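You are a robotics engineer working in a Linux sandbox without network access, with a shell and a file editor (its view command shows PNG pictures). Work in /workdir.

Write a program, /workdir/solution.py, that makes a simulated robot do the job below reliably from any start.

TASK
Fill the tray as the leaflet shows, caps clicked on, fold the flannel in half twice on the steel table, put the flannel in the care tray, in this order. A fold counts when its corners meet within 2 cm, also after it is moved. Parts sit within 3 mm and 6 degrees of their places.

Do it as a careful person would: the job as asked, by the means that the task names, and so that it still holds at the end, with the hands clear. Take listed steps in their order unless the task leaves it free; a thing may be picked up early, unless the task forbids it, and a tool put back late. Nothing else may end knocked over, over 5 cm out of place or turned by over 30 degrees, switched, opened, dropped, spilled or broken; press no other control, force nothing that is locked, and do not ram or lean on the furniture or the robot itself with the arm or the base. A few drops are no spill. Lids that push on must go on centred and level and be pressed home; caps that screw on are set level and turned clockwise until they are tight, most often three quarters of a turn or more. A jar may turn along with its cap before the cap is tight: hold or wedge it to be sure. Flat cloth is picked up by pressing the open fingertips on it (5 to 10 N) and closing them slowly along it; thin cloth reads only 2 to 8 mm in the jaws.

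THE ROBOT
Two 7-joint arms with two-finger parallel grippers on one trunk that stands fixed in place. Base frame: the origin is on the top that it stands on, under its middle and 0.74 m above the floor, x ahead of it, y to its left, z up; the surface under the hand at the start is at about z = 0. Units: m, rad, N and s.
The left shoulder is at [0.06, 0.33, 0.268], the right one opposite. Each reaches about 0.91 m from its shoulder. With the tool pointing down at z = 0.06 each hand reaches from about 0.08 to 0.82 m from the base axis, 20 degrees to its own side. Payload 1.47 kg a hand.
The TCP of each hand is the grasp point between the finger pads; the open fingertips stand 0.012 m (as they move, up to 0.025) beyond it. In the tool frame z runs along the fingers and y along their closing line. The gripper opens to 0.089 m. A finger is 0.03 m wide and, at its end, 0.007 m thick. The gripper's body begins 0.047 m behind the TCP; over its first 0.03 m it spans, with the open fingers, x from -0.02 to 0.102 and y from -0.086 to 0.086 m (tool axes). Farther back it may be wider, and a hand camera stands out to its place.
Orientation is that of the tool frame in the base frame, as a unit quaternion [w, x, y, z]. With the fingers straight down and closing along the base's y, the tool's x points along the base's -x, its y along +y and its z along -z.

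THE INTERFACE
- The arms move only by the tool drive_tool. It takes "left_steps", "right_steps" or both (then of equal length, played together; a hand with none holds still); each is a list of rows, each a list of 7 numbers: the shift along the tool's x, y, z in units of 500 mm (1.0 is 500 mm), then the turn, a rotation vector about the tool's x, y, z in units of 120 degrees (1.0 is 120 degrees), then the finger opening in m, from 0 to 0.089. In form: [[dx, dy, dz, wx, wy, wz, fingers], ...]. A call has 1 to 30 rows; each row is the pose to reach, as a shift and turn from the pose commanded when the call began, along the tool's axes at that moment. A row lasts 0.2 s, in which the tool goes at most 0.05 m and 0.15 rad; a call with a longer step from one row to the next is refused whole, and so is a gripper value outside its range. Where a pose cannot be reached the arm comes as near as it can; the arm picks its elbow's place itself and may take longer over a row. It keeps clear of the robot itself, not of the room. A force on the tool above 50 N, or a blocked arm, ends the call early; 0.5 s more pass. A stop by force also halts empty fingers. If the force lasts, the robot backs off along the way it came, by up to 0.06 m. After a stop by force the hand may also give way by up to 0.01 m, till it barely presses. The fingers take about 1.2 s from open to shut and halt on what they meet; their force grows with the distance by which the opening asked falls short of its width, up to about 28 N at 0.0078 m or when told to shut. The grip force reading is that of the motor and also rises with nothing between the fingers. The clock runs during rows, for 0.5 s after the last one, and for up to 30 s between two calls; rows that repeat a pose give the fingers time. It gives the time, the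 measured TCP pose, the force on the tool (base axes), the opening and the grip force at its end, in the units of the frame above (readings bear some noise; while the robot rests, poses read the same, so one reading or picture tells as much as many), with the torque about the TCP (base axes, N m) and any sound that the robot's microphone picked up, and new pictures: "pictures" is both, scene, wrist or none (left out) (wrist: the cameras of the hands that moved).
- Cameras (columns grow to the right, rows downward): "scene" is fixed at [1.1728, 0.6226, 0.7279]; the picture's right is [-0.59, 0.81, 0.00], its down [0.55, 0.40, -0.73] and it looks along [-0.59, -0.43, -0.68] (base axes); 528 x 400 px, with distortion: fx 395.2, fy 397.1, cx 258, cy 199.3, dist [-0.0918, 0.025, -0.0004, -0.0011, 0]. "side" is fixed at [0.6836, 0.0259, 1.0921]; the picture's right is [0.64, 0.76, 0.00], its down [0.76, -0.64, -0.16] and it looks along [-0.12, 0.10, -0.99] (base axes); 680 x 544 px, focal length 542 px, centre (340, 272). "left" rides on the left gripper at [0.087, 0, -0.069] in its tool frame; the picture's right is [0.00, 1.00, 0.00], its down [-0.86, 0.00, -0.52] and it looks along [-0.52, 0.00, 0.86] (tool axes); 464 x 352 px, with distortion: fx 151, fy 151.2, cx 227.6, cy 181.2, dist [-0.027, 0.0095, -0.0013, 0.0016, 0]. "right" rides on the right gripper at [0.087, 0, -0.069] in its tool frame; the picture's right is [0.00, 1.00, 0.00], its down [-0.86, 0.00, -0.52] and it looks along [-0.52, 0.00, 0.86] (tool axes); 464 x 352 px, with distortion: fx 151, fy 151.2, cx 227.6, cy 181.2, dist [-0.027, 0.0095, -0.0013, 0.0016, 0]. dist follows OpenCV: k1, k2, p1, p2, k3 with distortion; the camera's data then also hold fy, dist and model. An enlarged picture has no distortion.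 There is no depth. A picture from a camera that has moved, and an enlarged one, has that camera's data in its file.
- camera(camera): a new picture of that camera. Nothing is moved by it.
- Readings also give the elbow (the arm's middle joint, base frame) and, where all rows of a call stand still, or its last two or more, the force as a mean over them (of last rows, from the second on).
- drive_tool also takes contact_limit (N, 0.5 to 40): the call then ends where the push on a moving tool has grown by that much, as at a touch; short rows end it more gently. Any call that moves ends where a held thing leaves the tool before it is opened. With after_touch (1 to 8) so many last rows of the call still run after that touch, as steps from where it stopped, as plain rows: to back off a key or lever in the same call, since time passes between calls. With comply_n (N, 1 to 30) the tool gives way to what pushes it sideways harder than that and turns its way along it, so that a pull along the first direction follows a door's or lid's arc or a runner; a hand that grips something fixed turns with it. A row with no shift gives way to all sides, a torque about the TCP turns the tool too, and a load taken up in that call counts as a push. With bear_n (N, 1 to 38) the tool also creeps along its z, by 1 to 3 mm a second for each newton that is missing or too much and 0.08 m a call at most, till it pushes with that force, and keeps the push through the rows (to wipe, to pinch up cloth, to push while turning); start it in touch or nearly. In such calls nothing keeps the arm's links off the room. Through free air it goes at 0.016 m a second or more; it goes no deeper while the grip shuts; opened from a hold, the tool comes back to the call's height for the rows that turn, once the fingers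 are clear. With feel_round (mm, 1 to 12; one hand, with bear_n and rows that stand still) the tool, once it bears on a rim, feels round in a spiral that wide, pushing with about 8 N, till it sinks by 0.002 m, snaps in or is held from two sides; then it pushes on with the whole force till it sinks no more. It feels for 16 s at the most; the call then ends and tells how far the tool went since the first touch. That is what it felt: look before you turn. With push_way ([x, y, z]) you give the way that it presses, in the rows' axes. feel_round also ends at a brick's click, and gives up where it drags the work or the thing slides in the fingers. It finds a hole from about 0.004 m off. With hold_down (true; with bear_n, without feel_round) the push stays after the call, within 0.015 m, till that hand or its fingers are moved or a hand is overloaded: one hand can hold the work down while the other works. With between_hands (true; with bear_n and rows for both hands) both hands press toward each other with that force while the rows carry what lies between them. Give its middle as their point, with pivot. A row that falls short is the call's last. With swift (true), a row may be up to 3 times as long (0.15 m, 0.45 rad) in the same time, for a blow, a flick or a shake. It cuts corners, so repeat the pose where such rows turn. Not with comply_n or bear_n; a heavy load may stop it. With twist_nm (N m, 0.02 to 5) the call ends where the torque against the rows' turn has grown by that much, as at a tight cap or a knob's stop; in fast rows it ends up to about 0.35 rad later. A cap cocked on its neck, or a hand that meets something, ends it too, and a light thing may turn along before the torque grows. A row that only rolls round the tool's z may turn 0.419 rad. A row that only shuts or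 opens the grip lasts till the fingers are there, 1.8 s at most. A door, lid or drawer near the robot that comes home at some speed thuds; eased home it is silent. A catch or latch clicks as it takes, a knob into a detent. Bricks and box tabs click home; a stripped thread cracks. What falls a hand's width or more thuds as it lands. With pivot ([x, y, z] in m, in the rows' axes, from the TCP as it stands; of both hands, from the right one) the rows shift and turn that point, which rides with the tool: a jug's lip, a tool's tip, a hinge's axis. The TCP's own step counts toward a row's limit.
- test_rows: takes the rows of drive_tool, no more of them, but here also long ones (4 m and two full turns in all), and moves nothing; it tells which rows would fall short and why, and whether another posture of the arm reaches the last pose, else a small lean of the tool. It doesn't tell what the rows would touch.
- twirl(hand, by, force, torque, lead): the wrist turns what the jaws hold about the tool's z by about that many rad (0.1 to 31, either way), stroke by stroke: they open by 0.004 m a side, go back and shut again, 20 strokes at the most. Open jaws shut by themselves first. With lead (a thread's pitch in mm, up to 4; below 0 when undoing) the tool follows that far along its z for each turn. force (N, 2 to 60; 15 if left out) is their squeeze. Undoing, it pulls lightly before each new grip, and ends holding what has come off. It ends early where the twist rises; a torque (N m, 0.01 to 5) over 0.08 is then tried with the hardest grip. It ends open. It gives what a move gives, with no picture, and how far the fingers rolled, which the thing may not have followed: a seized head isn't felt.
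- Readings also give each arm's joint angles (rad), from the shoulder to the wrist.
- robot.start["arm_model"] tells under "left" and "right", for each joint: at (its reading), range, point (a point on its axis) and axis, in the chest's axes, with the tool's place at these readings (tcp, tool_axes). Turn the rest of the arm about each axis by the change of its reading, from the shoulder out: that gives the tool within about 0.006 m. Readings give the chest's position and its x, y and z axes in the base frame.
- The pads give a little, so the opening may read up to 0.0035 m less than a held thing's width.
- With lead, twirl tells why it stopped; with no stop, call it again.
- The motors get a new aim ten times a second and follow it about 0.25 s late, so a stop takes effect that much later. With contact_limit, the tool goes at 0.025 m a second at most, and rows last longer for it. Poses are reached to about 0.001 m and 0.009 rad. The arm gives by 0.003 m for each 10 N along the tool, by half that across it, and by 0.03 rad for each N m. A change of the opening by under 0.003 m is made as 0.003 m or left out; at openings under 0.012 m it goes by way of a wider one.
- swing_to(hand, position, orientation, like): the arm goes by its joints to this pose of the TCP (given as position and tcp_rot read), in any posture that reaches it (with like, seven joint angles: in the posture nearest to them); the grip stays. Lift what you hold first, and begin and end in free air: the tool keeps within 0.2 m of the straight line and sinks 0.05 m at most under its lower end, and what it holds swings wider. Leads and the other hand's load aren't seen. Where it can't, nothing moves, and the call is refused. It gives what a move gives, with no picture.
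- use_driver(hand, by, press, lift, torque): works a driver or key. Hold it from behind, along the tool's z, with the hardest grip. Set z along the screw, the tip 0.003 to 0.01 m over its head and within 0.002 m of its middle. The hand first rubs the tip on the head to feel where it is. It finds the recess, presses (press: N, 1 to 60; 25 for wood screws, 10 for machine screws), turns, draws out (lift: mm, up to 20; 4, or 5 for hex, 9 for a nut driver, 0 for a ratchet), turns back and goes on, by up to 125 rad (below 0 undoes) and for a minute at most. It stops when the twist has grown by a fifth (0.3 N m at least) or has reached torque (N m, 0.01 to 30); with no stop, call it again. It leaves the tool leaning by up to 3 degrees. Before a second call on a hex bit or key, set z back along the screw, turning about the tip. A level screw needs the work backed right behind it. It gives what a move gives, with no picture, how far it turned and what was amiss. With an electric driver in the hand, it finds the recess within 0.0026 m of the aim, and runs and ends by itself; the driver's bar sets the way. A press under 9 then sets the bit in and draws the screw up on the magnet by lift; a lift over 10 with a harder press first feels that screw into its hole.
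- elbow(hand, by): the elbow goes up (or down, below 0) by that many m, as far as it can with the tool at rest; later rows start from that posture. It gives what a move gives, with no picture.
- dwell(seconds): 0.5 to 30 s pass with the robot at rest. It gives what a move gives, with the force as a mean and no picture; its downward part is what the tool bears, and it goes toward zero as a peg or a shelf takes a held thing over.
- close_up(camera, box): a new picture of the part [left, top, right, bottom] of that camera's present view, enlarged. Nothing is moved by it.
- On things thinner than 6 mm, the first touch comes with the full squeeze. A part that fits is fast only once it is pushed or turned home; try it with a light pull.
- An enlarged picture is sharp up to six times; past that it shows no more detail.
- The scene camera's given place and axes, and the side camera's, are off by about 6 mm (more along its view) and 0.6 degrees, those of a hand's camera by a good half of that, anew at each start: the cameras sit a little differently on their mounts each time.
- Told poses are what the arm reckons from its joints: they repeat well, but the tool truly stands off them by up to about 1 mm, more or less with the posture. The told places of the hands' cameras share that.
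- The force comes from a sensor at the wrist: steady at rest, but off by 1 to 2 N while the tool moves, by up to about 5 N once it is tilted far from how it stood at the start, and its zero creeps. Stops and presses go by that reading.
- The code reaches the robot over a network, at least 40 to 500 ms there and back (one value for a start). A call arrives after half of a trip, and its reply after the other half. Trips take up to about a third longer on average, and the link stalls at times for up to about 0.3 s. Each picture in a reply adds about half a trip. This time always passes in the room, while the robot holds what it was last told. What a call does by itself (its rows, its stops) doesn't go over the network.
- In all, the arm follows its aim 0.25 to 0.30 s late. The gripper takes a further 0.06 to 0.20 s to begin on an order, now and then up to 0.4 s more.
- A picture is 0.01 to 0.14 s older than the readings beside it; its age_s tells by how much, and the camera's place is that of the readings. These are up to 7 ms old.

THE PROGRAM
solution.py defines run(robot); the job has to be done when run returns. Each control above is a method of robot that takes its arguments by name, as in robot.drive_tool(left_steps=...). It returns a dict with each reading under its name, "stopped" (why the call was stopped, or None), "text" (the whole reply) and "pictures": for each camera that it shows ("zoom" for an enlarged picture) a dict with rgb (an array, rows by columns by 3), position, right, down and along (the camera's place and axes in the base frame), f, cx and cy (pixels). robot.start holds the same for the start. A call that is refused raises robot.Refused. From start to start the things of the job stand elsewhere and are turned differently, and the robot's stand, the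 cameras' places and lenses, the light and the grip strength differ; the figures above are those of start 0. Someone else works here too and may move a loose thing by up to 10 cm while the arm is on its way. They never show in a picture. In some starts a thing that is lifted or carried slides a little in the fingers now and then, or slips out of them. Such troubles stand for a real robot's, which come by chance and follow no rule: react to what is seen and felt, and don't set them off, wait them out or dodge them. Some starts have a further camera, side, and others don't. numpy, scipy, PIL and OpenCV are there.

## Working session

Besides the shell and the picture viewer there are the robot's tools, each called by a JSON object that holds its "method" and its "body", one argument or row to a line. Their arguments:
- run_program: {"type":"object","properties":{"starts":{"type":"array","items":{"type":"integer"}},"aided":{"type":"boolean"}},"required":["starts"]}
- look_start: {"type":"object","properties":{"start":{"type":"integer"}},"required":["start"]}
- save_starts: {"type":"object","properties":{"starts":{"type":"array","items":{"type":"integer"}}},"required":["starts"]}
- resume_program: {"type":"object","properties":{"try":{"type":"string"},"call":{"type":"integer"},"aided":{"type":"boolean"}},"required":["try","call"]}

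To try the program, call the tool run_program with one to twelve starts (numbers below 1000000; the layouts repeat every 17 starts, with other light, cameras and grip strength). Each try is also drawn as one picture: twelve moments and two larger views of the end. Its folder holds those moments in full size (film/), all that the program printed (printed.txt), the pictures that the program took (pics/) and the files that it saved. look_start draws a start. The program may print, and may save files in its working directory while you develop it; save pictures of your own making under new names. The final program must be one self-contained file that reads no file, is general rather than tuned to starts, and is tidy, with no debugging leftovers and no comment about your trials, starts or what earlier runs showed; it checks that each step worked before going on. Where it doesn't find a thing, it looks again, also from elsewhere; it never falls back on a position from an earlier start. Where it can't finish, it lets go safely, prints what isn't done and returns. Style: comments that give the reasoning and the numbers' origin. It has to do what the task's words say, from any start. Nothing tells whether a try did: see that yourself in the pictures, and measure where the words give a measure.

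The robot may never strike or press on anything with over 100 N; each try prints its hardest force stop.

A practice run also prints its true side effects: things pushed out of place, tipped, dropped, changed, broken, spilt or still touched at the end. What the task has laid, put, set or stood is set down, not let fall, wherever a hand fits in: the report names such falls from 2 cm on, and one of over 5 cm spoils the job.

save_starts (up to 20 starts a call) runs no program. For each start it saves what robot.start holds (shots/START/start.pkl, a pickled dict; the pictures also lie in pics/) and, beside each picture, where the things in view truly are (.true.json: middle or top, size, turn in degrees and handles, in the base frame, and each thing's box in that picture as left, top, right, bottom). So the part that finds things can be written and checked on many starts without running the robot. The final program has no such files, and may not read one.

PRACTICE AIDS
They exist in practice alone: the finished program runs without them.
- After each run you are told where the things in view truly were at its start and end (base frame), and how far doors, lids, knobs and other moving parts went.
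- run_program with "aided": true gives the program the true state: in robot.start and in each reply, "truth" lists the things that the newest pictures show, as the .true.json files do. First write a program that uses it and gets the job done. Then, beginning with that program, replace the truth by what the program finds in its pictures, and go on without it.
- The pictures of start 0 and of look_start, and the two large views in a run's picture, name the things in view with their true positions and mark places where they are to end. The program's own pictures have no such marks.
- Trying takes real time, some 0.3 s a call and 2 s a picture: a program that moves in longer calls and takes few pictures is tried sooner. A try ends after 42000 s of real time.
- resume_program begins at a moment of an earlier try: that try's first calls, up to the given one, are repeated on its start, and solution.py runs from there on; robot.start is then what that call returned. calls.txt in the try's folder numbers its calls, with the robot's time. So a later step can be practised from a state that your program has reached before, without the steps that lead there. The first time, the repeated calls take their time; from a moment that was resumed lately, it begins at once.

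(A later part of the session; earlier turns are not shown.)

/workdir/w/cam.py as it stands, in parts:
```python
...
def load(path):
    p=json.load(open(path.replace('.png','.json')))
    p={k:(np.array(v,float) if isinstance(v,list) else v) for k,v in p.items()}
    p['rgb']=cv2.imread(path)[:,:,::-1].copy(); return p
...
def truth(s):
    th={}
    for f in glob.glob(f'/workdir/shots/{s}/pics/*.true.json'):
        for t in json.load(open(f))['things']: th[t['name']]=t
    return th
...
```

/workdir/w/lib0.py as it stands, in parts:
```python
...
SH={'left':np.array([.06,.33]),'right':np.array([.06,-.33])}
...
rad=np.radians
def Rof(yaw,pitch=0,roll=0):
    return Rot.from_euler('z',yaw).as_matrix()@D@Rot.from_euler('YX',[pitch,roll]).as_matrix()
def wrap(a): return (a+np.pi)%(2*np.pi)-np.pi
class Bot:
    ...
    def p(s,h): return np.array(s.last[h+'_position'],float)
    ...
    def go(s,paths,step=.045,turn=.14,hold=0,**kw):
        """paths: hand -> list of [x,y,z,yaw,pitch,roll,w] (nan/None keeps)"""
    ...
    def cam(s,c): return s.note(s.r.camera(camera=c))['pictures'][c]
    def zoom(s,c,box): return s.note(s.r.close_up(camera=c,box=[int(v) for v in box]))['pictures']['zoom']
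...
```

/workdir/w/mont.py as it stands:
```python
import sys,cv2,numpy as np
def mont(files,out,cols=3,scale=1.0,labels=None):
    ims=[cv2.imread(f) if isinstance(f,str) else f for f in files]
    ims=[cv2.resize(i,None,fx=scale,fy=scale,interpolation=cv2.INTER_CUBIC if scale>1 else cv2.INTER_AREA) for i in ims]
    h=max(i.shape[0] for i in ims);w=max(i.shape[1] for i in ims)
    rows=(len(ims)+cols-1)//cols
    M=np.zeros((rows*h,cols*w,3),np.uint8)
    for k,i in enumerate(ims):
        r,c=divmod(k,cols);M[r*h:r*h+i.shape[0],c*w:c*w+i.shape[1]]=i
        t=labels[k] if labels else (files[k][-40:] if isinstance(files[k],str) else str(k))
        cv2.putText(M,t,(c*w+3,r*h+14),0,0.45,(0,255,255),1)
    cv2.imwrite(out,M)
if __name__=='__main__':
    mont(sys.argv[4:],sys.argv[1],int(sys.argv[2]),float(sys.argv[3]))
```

{"method": "run_program", "body": {
  "starts": [7],
  "aided": true
}}

```text
start 7: the program ran to its end; ended at 51 s after 28 calls; force stops 0; side effects: ck flannel is still touched; picture: runs/004_start7/film.png
truly, at the start (base frame, m): antiseptic spray bottle middle [0.727, 0.6, 0.042], turned 98.0 degrees; mouth drops bottle middle [0.706, 0.542, 0.036], turned -98.0 degrees; wound gel jar middle [0.64, 0.591, 0.026], turned -12.0 degrees; wound powder shaker middle [0.687, 0.462, 0.033], turned 59.0 degrees; swab tube middle [0.713, 0.381, 0.038], turned -52.0 degrees; orange cap middle [0.775, 0.337, 0.013], turned 172.0 degrees; blue cap middle [0.768, 0.469, 0.012], turned -34.0 degrees; white cap middle [0.612, 0.123, 0.008], turned 74.0 degrees; yellow cap middle [0.469, 0.099, 0.009], turned 139.0 degrees; red cap middle [0.783, 0.231, 0.01], turned -89.0 degrees; flannel middle [0.291, -0.065, 0.021],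 its own corners [[0.21, -0.12, 0.003], [0.289, -0.045, 0.003], [0.339, 0.069, 0.003], [0.278, -0.135, 0.019]], 24% lying open; steel table top [0.322, 0.244, 0.0], turned 45.0 degrees; care tray inside top [0.513, 0.336, 0.004], turned 45.0 degrees; leaflet middle [0.327, 0.528, 0.133], turned 34.0 degrees; care tray middle [0.532, 0.316, 0.017], turned 45.0 degrees
truly, at the end (base frame, m): antiseptic spray bottle middle [0.727, 0.6, 0.042], turned 98.0 degrees; mouth drops bottle middle [0.706, 0.542, 0.036], turned -98.0 degrees; wound gel jar middle [0.64, 0.591, 0.026], turned -12.0 degrees; wound powder shaker middle [0.687, 0.462, 0.033], turned 59.0 degrees; swab tube middle [0.713, 0.381, 0.038], turned -52.0 degrees; orange cap middle [0.775, 0.337, 0.013], turned 172.0 degrees; blue cap middle [0.768, 0.469, 0.012], turned -34.0 degrees; white cap middle [0.612, 0.123, 0.008], turned 74.0 degrees; yellow cap middle [0.469, 0.099, 0.009], turned 139.0 degrees; red cap middle [0.783, 0.231, 0.01], turned -89.0 degrees; flannel middle [0.364, -0.024, 0.339], its own corners [[0.344, -0.068, 0.3], [0.34, -0.024, 0.194], [0.348, 0.029, 0.208], [0.377, -0.046, 0.321]], 16% lying open; steel table top [0.322, 0.244, 0.0], turned 45.0 degrees; care tray inside top [0.513, 0.336, 0.004], turned 45.0 degrees; leaflet middle [0.327, 0.528, 0.133], turned 34.0 degrees; care tray middle [0.532, 0.316, 0.017], turned 45.0 degrees
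t_torque: [0.01, 0.01, 0.0]
left_width: 0.0888
left_grip_force: 0.0
left_joint angles: [-0.831, -0.656, 0.478, 2.279, 0.286, 1.468, 2.67]
left_elbow: [-0.018, 0.209, 0.529]
right_position: [0.3605, 0.1399, 0.0241]
right_tcp_rot: [0.001, 0.383, 0.924, -0.001]
right_force: [0.0, 0.3, 0.5]
right_torque: [-0.01, -0.01, 0.01]
right_width: 0.0
right_grip_force: 21.0
right_joint angles: [0.932, 0.578, 0.075, 1.873, -0.066, 0.695, -1.311]
right_elbow: [0.1779, -0.1639, 0.485]
right joints allow a turn about the tool's z of: [5.061, -2.269]
chest position: [0.0, -0.0002, 0.2678]
chest axes: [[1.0, 0.0, 0.0], [0.0, 1.0, 0.0], [0.0, 0.0, 1.0]]
stopped in row 10 (right hand): the force on the tool changed by as much as was asked; the commanded pose now lies on the row's line, as far along as the tool got
128.39441442489624
[ 0.2826 -0.1104] 79.47921568612567
STOP stopped in row 5 (right hand): the force on the tool changed by as much as was asked; the commanded pose now lies on the row's line, as far along as the tool got
cloth right t 38.6 p [ 0.2836 -0.1095  0.0432] ypr [79.3  0.   0.4] F [0.  0.1 3.3] w 0.04 0.1
pinch right t 43.6 p [ 0.2834 -0.1095  0.0398] ypr [79.4 -0.1 -0.1] F [-0.6 -1.3  6.5] w 0.0048 25.2
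t: 43.6
left_position: [0.3705, 0.3818, 0.3201]
left_tcp_rot: [0.0, 0.0, 1.0, 0.0]
left_force: [0.1, 0.0, -0.1]
left_mean force: [0.08, -0.02, -0.08]
left_torque: [0.0, 0.01, 0.0]
left_width: 0.0888
left_grip_force: 0.1
left_joint angles: [-0.829, -0.656, 0.478, 2.279, 0.286, 1.468, 2.67]
left_elbow: [-0.018, 0.209, 0.529]
right_position: [0.2834, -0.1095, 0.0398]
right_tcp_rot: [0.001, 0.769, 0.639, 0.0]
right_force: [-0.6, -1.3, 6.5]
right_mean force: [-1.11, -0.16, 6.24]
right_torque: [0.05, -0.02, 0.03]
right_width: 0.0048
right_grip_force: 25.2
right_joint angles: [0.775, -0.098, 0.005, 2.806, -0.005, 0.435, -0.602]
right_elbow: [0.077, -0.3129, 0.5647]
right joints allow a turn about the tool's z of: [3.665, -2.443]
chest position: [0.0, -0.0002, 0.2678]
chest axes: [[1.0, 0.0, 0.0001], [0.0, 1.0, 0.0], [-0.0001, 0.0, 1.0]]
lift right t 45.4 p [ 0.2829 -0.1107  0.1479] ypr [79.4 -0.2  0.1] F [-0.1  0.  -0.2] w 0.0048 26.1
 [[0.206, -0.132, 0.003], [0.291, -0.04, 0.003], [0.357, 0.072, 0.003], [0.291, -0.118, 0.003]] 0.23 0.143 {}
lift right t 50.5 p [ 0.3608 -0.0496  0.4694] ypr [79.4 -0.2  0.1] F [-0.1  0.  -0.5] w 0.0048 25.9
 [[0.344, -0.068, 0.3], [0.34, -0.022, 0.194], [0.351, 0.032, 0.208], [0.376, -0.046, 0.321]] 0.16 0.465 {}
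322.3450970649719
```

```bash
cd /workdir; grep -E '^(touch|right t| right|[0-9.]+$)' runs/004_start7/printed.txt; cat runs/004_start7/calls.txt | tr '\n' ';'; ls -la --time-style=full-iso runs/004_start7/pics | awk '{print $7,$9}' | grep png; python3 w/mont.py w/m1.png 3 1 runs/004_start7/pics/00[1-9]*.png
```

```text
 right t 3.0 p [0.3596 0.1399 0.059 ] ypr [135.1  -0.2   0.2] F [0.  0.  0.1] w 0.0888 0.0
touch 0.089 right t 8.5 p [0.3603 0.1404 0.0121] ypr [135.1  -0.1  -0. ] F [-0.2 -0.2  0.8] w 0.0888 0.0
touch 0.07 right t 14.1 p [0.3603 0.1404 0.0185] ypr [135.1  -0.1  -0. ] F [-0.1 -0.4  0.8] w 0.07 0.0
touch 0.05 right t 19.0 p [0.3601 0.1407 0.0227] ypr [135.1  -0.1  -0. ] F [-0.1 -0.4  0.7] w 0.05 0.0
touch 0.03 right t 23.6 p [0.3601 0.14   0.0248] ypr [135.1  -0.    0.1] F [-0.1 -0.1  0.2] w 0.03 0.1
touch 0.015 right t 28.0 p [0.3601 0.1399 0.0251] ypr [135.   -0.1   0.1] F [-0.1 -0.2  0.7] w 0.0148 0.0
touch 0 right t 32.6 p [0.3605 0.1399 0.0241] ypr [135.   -0.1   0.1] F [0.  0.3 0.5] w 0.0 21.0
128.39441442489624
322.3450970649719
1 1.8 s drive_tool;2 3.0 s drive_tool;3 3.7 s drive_tool;4 4.5 s drive_tool;5 8.5 s drive_tool;6 9.4 s drive_tool;7 10.8 s drive_tool;8 14.1 s drive_tool;9 15.0 s drive_tool;10 16.2 s drive_tool;11 19.0 s drive_tool;12 19.9 s drive_tool;13 21.1 s drive_tool;14 23.6 s drive_tool;15 24.3 s drive_tool;16 25.5 s drive_tool;17 28.0 s drive_tool;18 28.9 s drive_tool;19 30.1 s drive_tool;20 32.6 s drive_tool;21 33.8 s drive_tool;22 35.9 s drive_tool;23 37.1 s drive_tool;24 38.6 s drive_tool;25 43.6 s drive_tool;26 45.4 s drive_tool;27 50.5 s drive_tool;28 50.6 s camera;00:00:00.000000000 000_left.png
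00:00:00.000000000 000_right.png
00:00:00.000000000 000_scene.png
00:00:00.000000000 000_side.png
00:00:00.000000000 028_right.png
00:00:00.000000000 028_scene.png
00:00:00.000000000 030_right.png
00:00:00.000000000 030_scene.png
00:00:00.000000000 031_right.png
00:00:00.000000000 031_scene.png
00:00:00.000000000 032_right.png
00:00:00.000000000 032_scene.png
00:00:00.000000000 033_side.png[ WARN:0@0.009] global loadsave.cpp:275 findDecoder imread_('runs/004_start7/pics/00[1-9]*.png'): can't open/read file: check file path/integrity
Traceback (most recent call last):
  File "/workdir/w/mont.py", line 14, in <module>
    mont(sys.argv[4:],sys.argv[1],int(sys.argv[2]),float(sys.argv[3]))
    ~~~~^^^^^^^^^^^^^^^^^^^^^^^^^^^^^^^^^^^^^^^^^^^^^^^^^^^^^^^^^^^^^^
  File "/workdir/w/mont.py", line 4, in mont
    ims=[cv2.resize(i,None,fx=scale,fy=scale,interpolation=cv2.INTER_CUBIC if scale>1 else cv2.INTER_AREA) for i in ims]
         ~~~~~~~~~~^^^^^^^^^^^^^^^^^^^^^^^^^^^^^^^^^^^^^^^^^^^^^^^^^^^^^^^^^^^^^^^^^^^^^^^^^^^^^^^^^^^^^^^
cv2.error: OpenCV(4.12.0) /io/opencv/modules/imgproc/src/resize.cpp:4208: error: (-215:Assertion failed) !ssize.empty() in function 'resize'
```

View /workdir/w/m1.png

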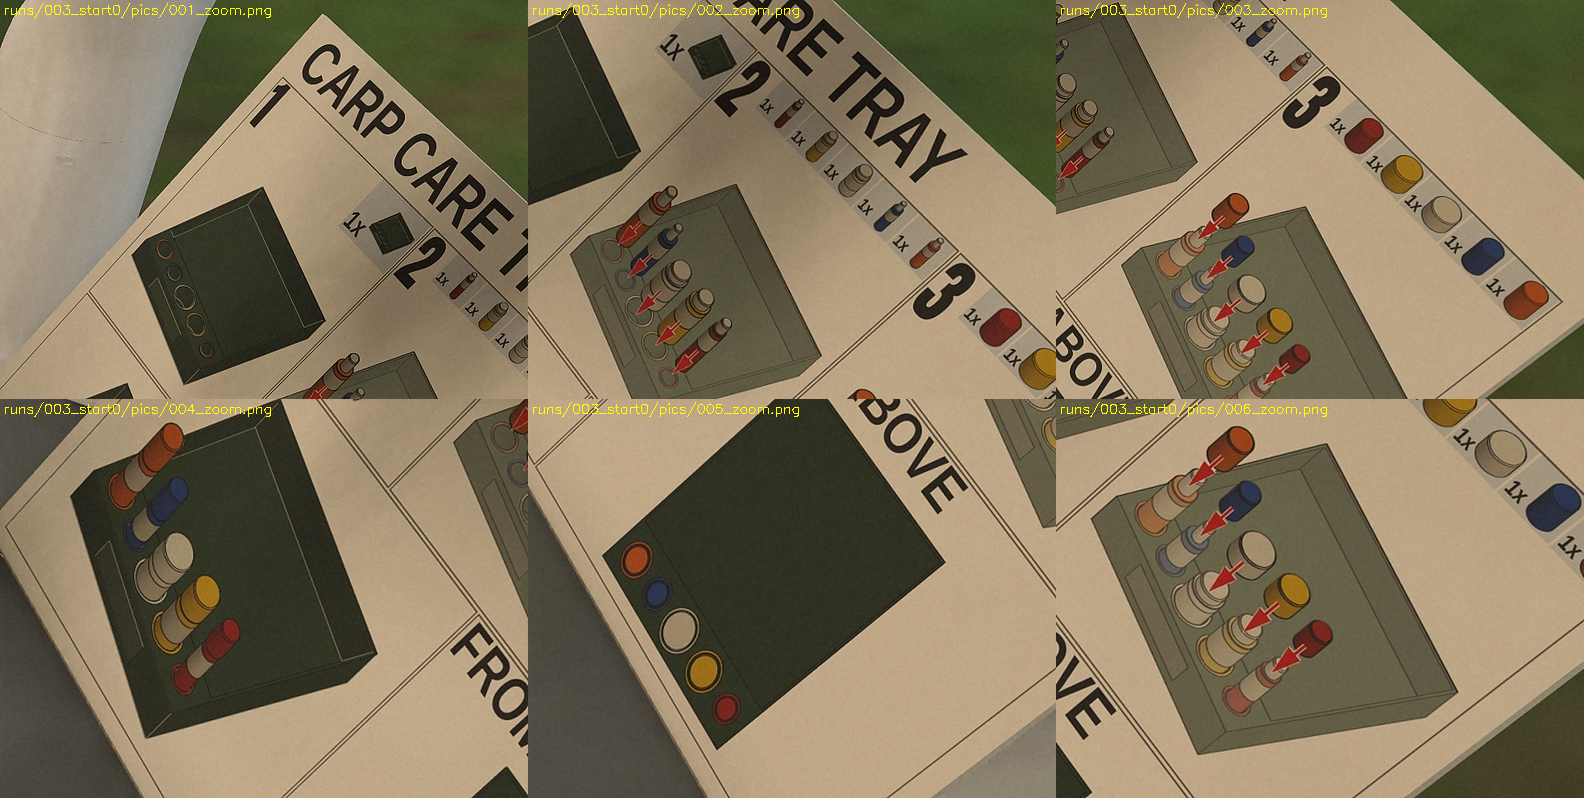

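```bash
cd /workdir; python3 w/mont.py w/m1.png 3 0.9 runs/004_start7/pics/{028_right,030_right,031_right,031_scene,032_scene,032_right}.png
```

```text
(no output)
```

View /workdir/w/m1.png

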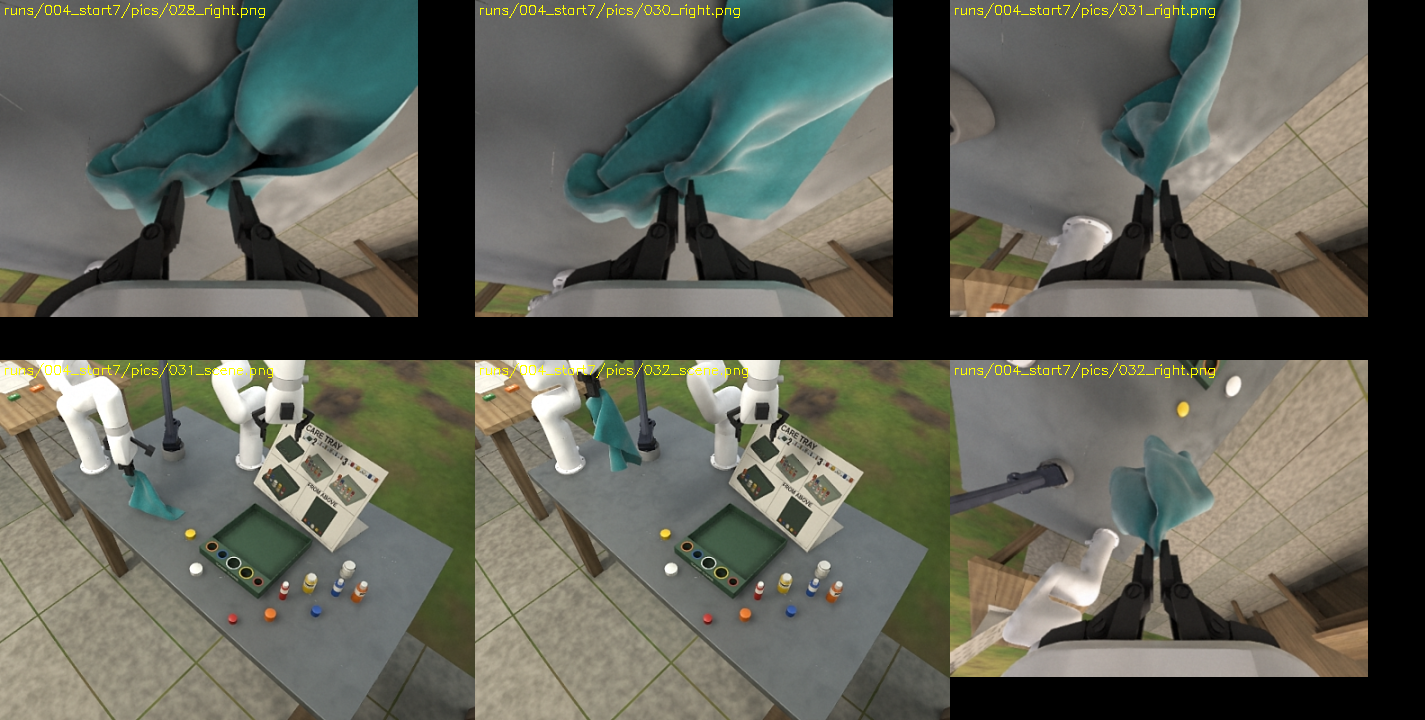

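```bash
cd /workdir
cat >> w/lib0.py <<'E'
    def campose(s,h):
        R=s.R(h); c=dict(s.r.start['pictures'][h]); R0=Rot.from_quat(np.roll(s.r.start[h+'_tcp_rot'],-1)).as_matrix()
        c['position']=s.p(h)+R@np.array([.087,0,-.069]); c['right']=R[:,1]; c['down']=R@np.array([-.8557,0,-.5174]); c['along']=R@np.array([-.5174,0,.8557])
        return c
    def look(s,h,X,r):
        c=s.campose(h) if h in SH else s.r.start['pictures'][h]; H,W=c['rgb'].shape[:2]
        uv=proj(c,X); d=(np.asarray(X)-c['position'])@c['along']; k=max(c['f']*r/d,H/12); kx=k*W/H
        return s.zoom(h,[max(0,uv[0]-kx),max(0,uv[1]-k),min(W,uv[0]+kx),min(H,uv[1]+k)])
def proj(p,X):
    X=np.asarray(X,float); d=X-p['position']
    z=d@p['along']; x=d@p['right']/z; y=d@p['down']/z
    if 'dist' in p:
        k1,k2,p1,p2,k3=p['dist']; r2=x*x+y*y; s=1+k1*r2+k2*r2*r2+k3*r2**3
        x,y=x*s+2*p1*x*y+p2*(r2+2*x*x), y*s+p1*(r2+2*y*y)+2*p2*x*y
    return np.stack([p['f']*x+p['cx'],p.get('fy',p['f'])*y+p['cy']],-1)
def e2(a): return np.array([np.cos(a),np.sin(a)])
def campose_to(C,yaw,pitch,w=None):
    return [*(np.array(C)-Rof(yaw,pitch)@np.array([.087,0,-.069])),yaw,pitch,0,w]
def UV(u,v): return u*e2(rad(45))+v*e2(rad(135))
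E
cat > w/e2.py <<'E'
import pickle
def run(robot):
    t0=time.time(); b=Bot(robot); log=[]
    def keep(tag,p,h): log.append(dict(tag=tag,pic=p,p=b.p(h),R=b.R(h),q=b.last[h+'_joint angles']))
    fl=np.array(b.truth['flannel']['centre'])
    up=lambda h:[None,None,.36,None,None,None,None]
    b.go({'left':[up('left'),campose_to([*UV(.85,-.15),.45],rad(-45),rad(12))],'right':[up('right'),campose_to([*fl[:2],.38],rad(90),rad(12))]})
    keep('survey1',b.cam('left'),'left'); keep('survey1z',b.zoom('left',[84,0,380,215]),'left'); keep('flA',b.look('right',fl,.17),'right')
    b.go({'right':[campose_to([*(fl[:2]+[.13,0]),.36],rad(90),rad(12))]}); keep('flB',b.look('right',fl,.17),'right')
    b.go({'left':[campose_to([*UV(.55,-.15),.45],rad(-45),rad(12))],'right':[[.25,-.42,.30,rad(60),0,0,None]]})
    keep('survey2',b.cam('left'),'left'); keep('survey2z',b.zoom('left',[84,0,380,215]),'left')
    T=b.truth.get('care tray'); I=b.truth['care tray inside']; a=rad(T['yaw']); row=np.array([*(np.array(T['centre'][:2])-.108*e2(a+np.pi/2)),.034])
    az=b.az('left',row); y0=az+wrap(2*(a+np.pi/2-az))/2
    for k,(dy,hh,pt) in enumerate(((-np.pi/2,.36,12),(0,.27,25),(np.pi/2,.30,5))):
        b.go({'left':[campose_to(row+[0,0,hh-.034],y0+dy,rad(pt))]}); keep(f'row{k}',b.look('left',row,.13),'left')
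    for n in ('white cap','wound gel jar','swab tube','blue cap'):
        t=b.truth[n]; X=np.array([*t['centre'][:2],t['size'][2]]); az=b.az('left',X); r=np.linalg.norm(X[:2]-SH['left'])
        pt=rad(0 if r<.68 else 15 if r<.745 else 28)
        b.go({'left':[[None,None,.19,None,None,None,None],[*X[:2],.19,az,pt,0,.06],[*X[:2],.135,az,pt,0,.06]]}); keep(n,b.look('left',X,.035),'left')
        print(n,r.round(3),b.p('left')[:2]-X[:2],b.last['left_elbow'])
    pickle.dump((log,b.truth),open('log.pkl','wb')); print(b.last['t'],t0,time.time())
E
cat w/lib0.py w/e2.py > solution.py
```

```text
(no output)
```

{"method": "run_program", "body": {
  "starts": [18,19,22,28,32,34],
  "aided": true
}}

```text
start 18: the program ran to its end; ended at 35 s after 24 calls; force stops 0; side effects: none; picture: runs/005_start18/film.png
truly, at the start (base frame, m): antiseptic spray bottle middle [0.781, 0.289, 0.042], turned 151.0 degrees; mouth drops bottle middle [0.684, 0.411, 0.036], turned -120.0 degrees; wound gel jar middle [0.746, 0.341, 0.026], turned 117.0 degrees; wound powder shaker middle [0.662, 0.643, 0.033], turned -53.0 degrees; swab tube middle [0.639, 0.468, 0.038], turned 72.0 degrees; orange cap middle [0.399, -0.066, 0.013], turned -65.0 degrees; blue cap middle [0.396, 0.066, 0.012], turned 29.0 degrees; white cap middle [0.475, 0.062, 0.008], turned 84.0 degrees; yellow cap middle [0.574, 0.066, 0.009], turned -115.0 degrees; red cap middle [0.61, 0.138, 0.01], turned -94.0 degrees; flannel middle [0.28, -0.085, 0.019], its own corners [[0.206, -0.148, 0.003], [0.281, -0.054, 0.003], [0.328, 0.054, 0.021], [0.343, -0.192, 0.003]], 35% lying open; steel table top [0.322, 0.244, 0.0], turned 45.0 degrees; care tray inside top [0.534, 0.291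, 0.004], turned -142.0 degrees; leaflet middle [0.321, 0.545, 0.133], turned 45.0 degrees
truly, at the end (base frame, m): antiseptic spray bottle middle [0.781, 0.289, 0.042], turned 151.0 degrees; mouth drops bottle middle [0.684, 0.411, 0.036], turned -120.0 degrees; wound gel jar middle [0.746, 0.341, 0.026], turned 117.0 degrees; wound powder shaker middle [0.662, 0.643, 0.033], turned -53.0 degrees; swab tube middle [0.639, 0.468, 0.038], turned 72.0 degrees; orange cap middle [0.399, -0.066, 0.013], turned -65.0 degrees; blue cap middle [0.396, 0.066, 0.012], turned 29.0 degrees; white cap middle [0.475, 0.062, 0.008], turned 84.0 degrees; yellow cap middle [0.574, 0.066, 0.009], turned -115.0 degrees; red cap middle [0.61, 0.138, 0.01], turned -94.0 degrees; flannel middle [0.28, -0.085, 0.019], its own corners [[0.206, -0.148, 0.003], [0.281, -0.054, 0.003], [0.328, 0.054, 0.021], [0.343, -0.192, 0.003]], 35% lying open; steel table top [0.322, 0.244, 0.0], turned 45.0 degrees; care tray inside top [0.534, 0.291, 0.004], turned -142.0 degrees; care tray middle [0.517, 0.313, 0.017], turned -142.0 degrees
white cap 0.494 [ 0.0001 -0.0005] [0.175, 0.3111, 0.542]
wound gel jar 0.686 [-0.0002  0.0012] [0.2769, 0.3811, 0.4661]
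swab tube 0.595 [0.0001 0.0002] [0.235, 0.413, 0.4939]
blue cap 0.427 [-0.0016 -0.0007] [0.0981, 0.2972, 0.5608]
35.2 1798525825.8843956 1798526009.4958525

start 19: the program ran to its end; ended at 36 s after 24 calls; force stops 0; side effects: none; picture: runs/005_start19/film.png
truly, at the start (base frame, m): antiseptic spray bottle middle [0.715, 0.514, 0.042], turned 46.0 degrees; mouth drops bottle middle [0.543, 0.5, 0.036], turned 46.0 degrees; wound gel jar middle [0.57, 0.446, 0.026], turned 104.0 degrees; wound powder shaker middle [0.834, 0.405, 0.033], turned 36.0 degrees; swab tube middle [0.625, 0.37, 0.038], turned 36.0 degrees; orange cap middle [0.676, 0.386, 0.013], turned 70.0 degrees; blue cap middle [0.726, 0.344, 0.012], turned -106.0 degrees; white cap middle [0.639, 0.123, 0.008], turned 57.0 degrees; yellow cap middle [0.578, 0.025, 0.009], turned 6.0 degrees; red cap middle [0.716, 0.232, 0.01], turned -109.0 degrees; flannel middle [0.32, -0.075, 0.019], its own corners [[0.244, -0.137, 0.003], [0.302, -0.046, 0.003], [0.379, 0.071, 0.032], [0.381, -0.187, 0.003]], 38% lying open; steel table top [0.322, 0.244, 0.0], turned 45.0 degrees; care tray inside top [0.448, 0.21, 0.004], turned 144.0 degrees; leaflet middle [0.369, 0.562, 0.133], turned 46.0 degrees; care tray middle [0.464, 0.232, 0.017], turned 144.0 degrees
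truly, at the end (base frame, m): antiseptic spray bottle middle [0.715, 0.514, 0.042], turned 46.0 degrees; mouth drops bottle middle [0.543, 0.5, 0.036], turned 46.0 degrees; wound gel jar middle [0.57, 0.446, 0.026], turned 104.0 degrees; wound powder shaker middle [0.834, 0.405, 0.033], turned 36.0 degrees; swab tube middle [0.625, 0.37, 0.038], turned 36.0 degrees; orange cap middle [0.676, 0.386, 0.013], turned 70.0 degrees; blue cap middle [0.726, 0.344, 0.012], turned -106.0 degrees; white cap middle [0.639, 0.123, 0.008], turned 57.0 degrees; yellow cap middle [0.578, 0.025, 0.009], turned 6.0 degrees; red cap middle [0.716, 0.232, 0.01], turned -109.0 degrees; flannel middle [0.32, -0.075, 0.019], its own corners [[0.244, -0.137, 0.003], [0.302, -0.046, 0.003], [0.379, 0.071, 0.032], [0.381, -0.187, 0.003]], 38% lying open; steel table top [0.322, 0.244, 0.0], turned 45.0 degrees; care tray inside top [0.448, 0.21, 0.004], turned 144.0 degrees; care tray middle [0.464, 0.232, 0.017], turned 144.0 degrees; leaflet middle [0.369, 0.562, 0.133], turned 46.0 degrees
white cap 0.615 [-0.0001 -0.0003] [0.215, 0.131, 0.4259]
wound gel jar 0.523 [ 0.     -0.0012] [0.2369, 0.1951, 0.4661]
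swab tube 0.566 [0.0001 0.0014] [0.2481, 0.1851, 0.4479]
blue cap 0.666 [-0.0001 -0.0006] [0.314, 0.2331, 0.3881]
36.0 1798525817.8850567 1798526004.950809

start 22: the program ran to its end; ended at 39 s after 25 calls; force stops 0; side effects: none; picture: runs/005_start22/film.png
truly, at the start (base frame, m): antiseptic spray bottle middle [0.703, 0.221, 0.042], turned -20.0 degrees; mouth drops bottle middle [0.761, 0.439, 0.036], turned 118.0 degrees; wound gel jar middle [0.733, 0.564, 0.026], turned -92.0 degrees; wound powder shaker middle [0.65, 0.479, 0.033], turned -52.0 degrees; swab tube middle [0.777, 0.341, 0.038], turned 111.0 degrees; orange cap middle [0.388, 0.077, 0.013], turned -143.0 degrees; blue cap middle [0.415, -0.09, 0.012], turned -15.0 degrees; white cap middle [0.466, 0.065, 0.008], turned 90.0 degrees; yellow cap middle [0.594, 0.133, 0.009], turned 27.0 degrees; red cap middle [0.539, 0.101, 0.01], turned -61.0 degrees; flannel middle [0.241, 0.012, 0.021], its own corners [[0.2, -0.064, 0.003], [0.23, 0.034, 0.003], [0.219, 0.155, 0.013], [0.316, -0.086, 0.011]], 25% lying open; steel table top [0.322, 0.244, 0.0], turned 45.0 degrees; care tray inside top [0.486, 0.281, 0.004], turned 135.0 degrees; leaflet middle [0.306, 0.561, 0.133], turned 39.0 degrees; care tray middle [0.505, 0.3, 0.017], turned 135.0 degrees
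truly, at the end (base frame, m): antiseptic spray bottle middle [0.703, 0.221, 0.042], turned -20.0 degrees; mouth drops bottle middle [0.761, 0.439, 0.036], turned 118.0 degrees; wound gel jar middle [0.733, 0.564, 0.026], turned -92.0 degrees; wound powder shaker middle [0.65, 0.479, 0.033], turned -52.0 degrees; swab tube middle [0.777, 0.341, 0.038], turned 111.0 degrees; orange cap middle [0.388, 0.077, 0.013], turned -143.0 degrees; blue cap middle [0.415, -0.09, 0.012], turned -15.0 degrees; white cap middle [0.466, 0.065, 0.008], turned 90.0 degrees; yellow cap middle [0.594, 0.133, 0.009], turned 27.0 degrees; red cap middle [0.539, 0.101, 0.01], turned -61.0 degrees; flannel middle [0.241, 0.012, 0.021], its own corners [[0.2, -0.064, 0.003], [0.23, 0.034, 0.003], [0.219, 0.155, 0.013], [0.316, -0.086, 0.011]], 25% lying open; steel table top [0.322, 0.244, 0.0], turned 45.0 degrees; care tray inside top [0.486, 0.281, 0.004], turned 135.0 degrees
white cap 0.485 [-0.0015 -0.0005] [0.2581, 0.423, 0.4702]
wound gel jar 0.713 [0.0016 0.0002] [0.2519, 0.5262, 0.384]
swab tube 0.717 [0.0004 0.0007] [0.3071, 0.4541, 0.3779]
blue cap 0.55 [-0.0017  0.0006] [0.305, 0.3179, 0.4371]
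38.7 1798525818.2838395 1798526017.2839403

start 28: the program ran to its end; ended at 44 s after 24 calls; force stops 0; side effects: care tray leaflet is still touched; picture: runs/005_start28/film.png
truly, at the start (base frame, m): antiseptic spray bottle middle [0.652, 0.479, 0.042], turned 147.0 degrees; mouth drops bottle middle [0.752, 0.251, 0.036], turned 138.0 degrees; wound gel jar middle [0.694, 0.434, 0.026], turned -96.0 degrees; wound powder shaker middle [0.752, 0.53, 0.033], turned -78.0 degrees; swab tube middle [0.637, 0.137, 0.038], turned -159.0 degrees; orange cap middle [0.794, 0.36, 0.013], turned -122.0 degrees; blue cap middle [0.852, 0.43, 0.012], turned 37.0 degrees; white cap middle [0.721, 0.182, 0.008], turned -129.0 degrees; yellow cap middle [0.587, 0.098, 0.009], turned -64.0 degrees; red cap middle [0.342, 0.183, 0.01], turned 171.0 degrees; flannel middle [0.257, -0.015, 0.017], its own corners [[0.193, -0.089, 0.003], [0.235, 0.005, 0.003], [0.277, 0.136, 0.021], [0.339, -0.117, 0.003]], 38% lying open; steel table top [0.322, 0.244, 0.0], turned 45.0 degrees; care tray inside top [0.513, 0.336, 0.004], turned 45.0 degrees; leaflet middle [0.297, 0.518, 0.133], turned 58.0 degrees; care tray middle [0.532, 0.316, 0.017], turned 45.0 degrees
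truly, at the end (base frame, m): antiseptic spray bottle middle [0.652, 0.479, 0.042], turned 147.0 degrees; mouth drops bottle middle [0.752, 0.251, 0.036], turned 138.0 degrees; wound gel jar middle [0.694, 0.434, 0.026], turned -96.0 degrees; wound powder shaker middle [0.752, 0.53, 0.033], turned -78.0 degrees; swab tube middle [0.637, 0.137, 0.038], turned -159.0 degrees; orange cap middle [0.794, 0.36, 0.013], turned -122.0 degrees; blue cap middle [0.852, 0.43, 0.012], turned 37.0 degrees; white cap middle [0.721, 0.182, 0.008], turned -129.0 degrees; yellow cap middle [0.587, 0.098, 0.009], turned -64.0 degrees; red cap middle [0.342, 0.183, 0.01], turned 171.0 degrees; flannel middle [0.257, -0.015, 0.017], its own corners [[0.193, -0.089, 0.003], [0.235, 0.005, 0.003], [0.277, 0.136, 0.021], [0.339, -0.117, 0.003]], 38% lying open; steel table top [0.322, 0.244, 0.0], turned 45.0 degrees; care tray inside top [0.513, 0.336, 0.004], turned 45.0 degrees; care tray middle [0.532, 0.316, 0.017], turned 45.0 degrees
white cap 0.677 [-0.0005 -0.0011] [0.331, 0.3521, 0.39]
wound gel jar 0.642 [0.0001 0.001 ] [0.271, 0.4651, 0.4289]
swab tube 0.608 [0.0003 0.    ] [0.2949, 0.379, 0.444]
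blue cap 0.798 [ 0.001  -0.0009] [0.3233, 0.436, 0.3589]
42.9 1798525822.1100283 1798526045.0782034

start 32: the program ran to its end; ended at 38 s after 24 calls; force stops 0; side effects: none; picture: runs/005_start32/film.png
truly, at the start (base frame, m): antiseptic spray bottle middle [0.691, 0.483, 0.042], turned -80.0 degrees; mouth drops bottle middle [0.48, 0.486, 0.036], turned 65.0 degrees; wound gel jar middle [0.743, 0.545, 0.026], turned -175.0 degrees; wound powder shaker middle [0.602, 0.493, 0.033], turned -94.0 degrees; swab tube middle [0.662, 0.353, 0.038], turned 160.0 degrees; orange cap middle [0.757, 0.33, 0.013], turned 4.0 degrees; blue cap middle [0.691, 0.191, 0.012], turned -132.0 degrees; white cap middle [0.548, 0.018, 0.008], turned -9.0 degrees; yellow cap middle [0.608, 0.07, 0.009], turned 92.0 degrees; red cap middle [0.649, 0.128, 0.01], turned -67.0 degrees; flannel middle [0.243, -0.001, 0.017], its own corners [[0.22, -0.106, 0.003], [0.211, 0.021, 0.003], [0.193, 0.143, 0.003], [0.383, -0.012, 0.003]], 40% lying open; steel table top [0.322, 0.244, 0.0], turned 45.0 degrees; care tray inside top [0.436, 0.267, 0.004], turned 52.0 degrees; leaflet middle [0.3, 0.528, 0.133], turned 52.0 degrees; care tray middle [0.458, 0.25, 0.017], turned 52.0 degrees
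truly, at the end (base frame, m): antiseptic spray bottle middle [0.691, 0.483, 0.042], turned -80.0 degrees; mouth drops bottle middle [0.48, 0.486, 0.036], turned 65.0 degrees; wound gel jar middle [0.743, 0.545, 0.026], turned -175.0 degrees; wound powder shaker middle [0.602, 0.493, 0.033], turned -94.0 degrees; swab tube middle [0.662, 0.353, 0.038], turned 160.0 degrees; orange cap middle [0.757, 0.33, 0.013], turned 4.0 degrees; blue cap middle [0.691, 0.191, 0.012], turned -132.0 degrees; white cap middle [0.548, 0.018, 0.008], turned -9.0 degrees; yellow cap middle [0.608, 0.07, 0.009], turned 92.0 degrees; red cap middle [0.649, 0.128, 0.01], turned -67.0 degrees; flannel middle [0.243, -0.001, 0.017], its own corners [[0.22, -0.106, 0.003], [0.211, 0.021, 0.003], [0.193, 0.143, 0.003], [0.383, -0.012, 0.003]], 40% lying open; steel table top [0.322, 0.244, 0.0], turned 45.0 degrees; care tray inside top [0.436, 0.267, 0.004], turned 52.0 degrees; care tray middle [0.458, 0.25, 0.017], turned 52.0 degrees
white cap 0.579 [-0.0004  0.    ] [0.1549, 0.143, 0.479]
wound gel jar 0.716 [ 0.0035 -0.0017] [0.3259, 0.3058, 0.3998]
swab tube 0.602 [-0.0016  0.0002] [0.2639, 0.219, 0.4542]
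blue cap 0.646 [0.0012 0.0001] [0.268, 0.1829, 0.423]
37.9 1798525804.1256974 1798526013.9545536

start 34: the program ran to its end; ended at 39 s after 24 calls; force stops 0; side effects: none; picture: runs/005_start34/film.png
truly, at the start (base frame, m): antiseptic spray bottle middle [0.823, 0.283, 0.042], turned -81.0 degrees; mouth drops bottle middle [0.614, 0.524, 0.036], turned 22.0 degrees; wound gel jar middle [0.712, 0.596, 0.026], turned 56.0 degrees; wound powder shaker middle [0.801, 0.412, 0.033], turned 138.0 degrees; swab tube middle [0.739, 0.352, 0.038], turned -35.0 degrees; orange cap middle [0.695, 0.179, 0.013], turned 151.0 degrees; blue cap middle [0.52, -0.024, 0.012], turned 20.0 degrees; white cap middle [0.414, 0.072, 0.008], turned 113.0 degrees; yellow cap middle [0.357, -0.141, 0.009], turned 44.0 degrees; red cap middle [0.757, 0.267, 0.01], turned -94.0 degrees; flannel middle [0.245, 0.031, 0.021], its own corners [[0.175, -0.036, 0.003], [0.222, 0.057, 0.003], [0.247, 0.084, 0.058], [0.322, -0.071, 0.003]], 30% lying open; steel table top [0.322, 0.244, 0.0], turned 45.0 degrees; care tray inside top [0.513, 0.336, 0.004], turned 45.0 degrees; leaflet middle [0.311, 0.556, 0.133], turned 45.0 degrees; care tray middle [0.532, 0.316, 0.017], turned 45.0 degrees
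truly, at the end (base frame, m): antiseptic spray bottle middle [0.823, 0.283, 0.042], turned -81.0 degrees; mouth drops bottle middle [0.614, 0.524, 0.036], turned 22.0 degrees; wound gel jar middle [0.712, 0.596, 0.026], turned 56.0 degrees; wound powder shaker middle [0.801, 0.412, 0.033], turned 138.0 degrees; swab tube middle [0.739, 0.352, 0.038], turned -35.0 degrees; orange cap middle [0.695, 0.179, 0.013], turned 151.0 degrees; blue cap middle [0.52, -0.024, 0.012], turned 20.0 degrees; white cap middle [0.414, 0.072, 0.008], turned 113.0 degrees; yellow cap middle [0.357, -0.141, 0.009], turned 44.0 degrees; red cap middle [0.757, 0.267, 0.01], turned -94.0 degrees; flannel middle [0.245, 0.031, 0.021], its own corners [[0.175, -0.036, 0.003], [0.222, 0.057, 0.003], [0.247, 0.084, 0.058], [0.322, -0.071, 0.003]], 30% lying open; steel table top [0.322, 0.244, 0.0], turned 45.0 degrees; care tray inside top [0.513, 0.336, 0.004], turned 45.0 degrees; care tray middle [0.532, 0.316, 0.017], turned 45.0 degrees
white cap 0.438 [-0.001   0.0006] [0.1489, 0.3489, 0.551]
wound gel jar 0.704 [-0.0002  0.0002] [0.241, 0.5079, 0.4239]
swab tube 0.679 [ 0.0004 -0.0008] [0.318, 0.4119, 0.392]
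blue cap 0.58 [-0.0001  0.0012] [0.289, 0.326, 0.4591]
38.6 1798525820.6674435 1798526022.9377797
```

```bash
cd /workdir
ls runs/005_start28 runs/005_start28/film; python3 - <<'E'
import sys; sys.path.insert(0,'/workdir/w')
import pickle,glob; from mont import mont
log,tr=pickle.load(open('/workdir/runs/005_start28/log.pkl','rb'))
f=sorted(glob.glob('/workdir/runs/005_start28/film/*'))
mont([l['pic']['rgb'][:,:,::-1].copy() for l in log if l['tag']!='survey1z'],'/workdir/w/m1.png',4,.85,[l['tag'] for l in log if l['tag']!='survey1z'])
mont([f[2],f[5],f[11]],'/workdir/w/m2.png',3,1)
print(log[-1]['q'])
E
```

```text
runs/005_start28:
calls.txt
film
film.png
log.pkl
pics
printed.txt
solution.py

runs/005_start28/film:
00_0s.png
01_6s.png
02_6s.png
03_12s.png
04_17s.png
05_17s.png
06_24s.png
07_24s.png
08_32s.png
09_39s.png
10_39s.png
11_44s.png
[-0.517, 1.136, 0.817, 0.965, -0.925, 0.827, 0.36]
```

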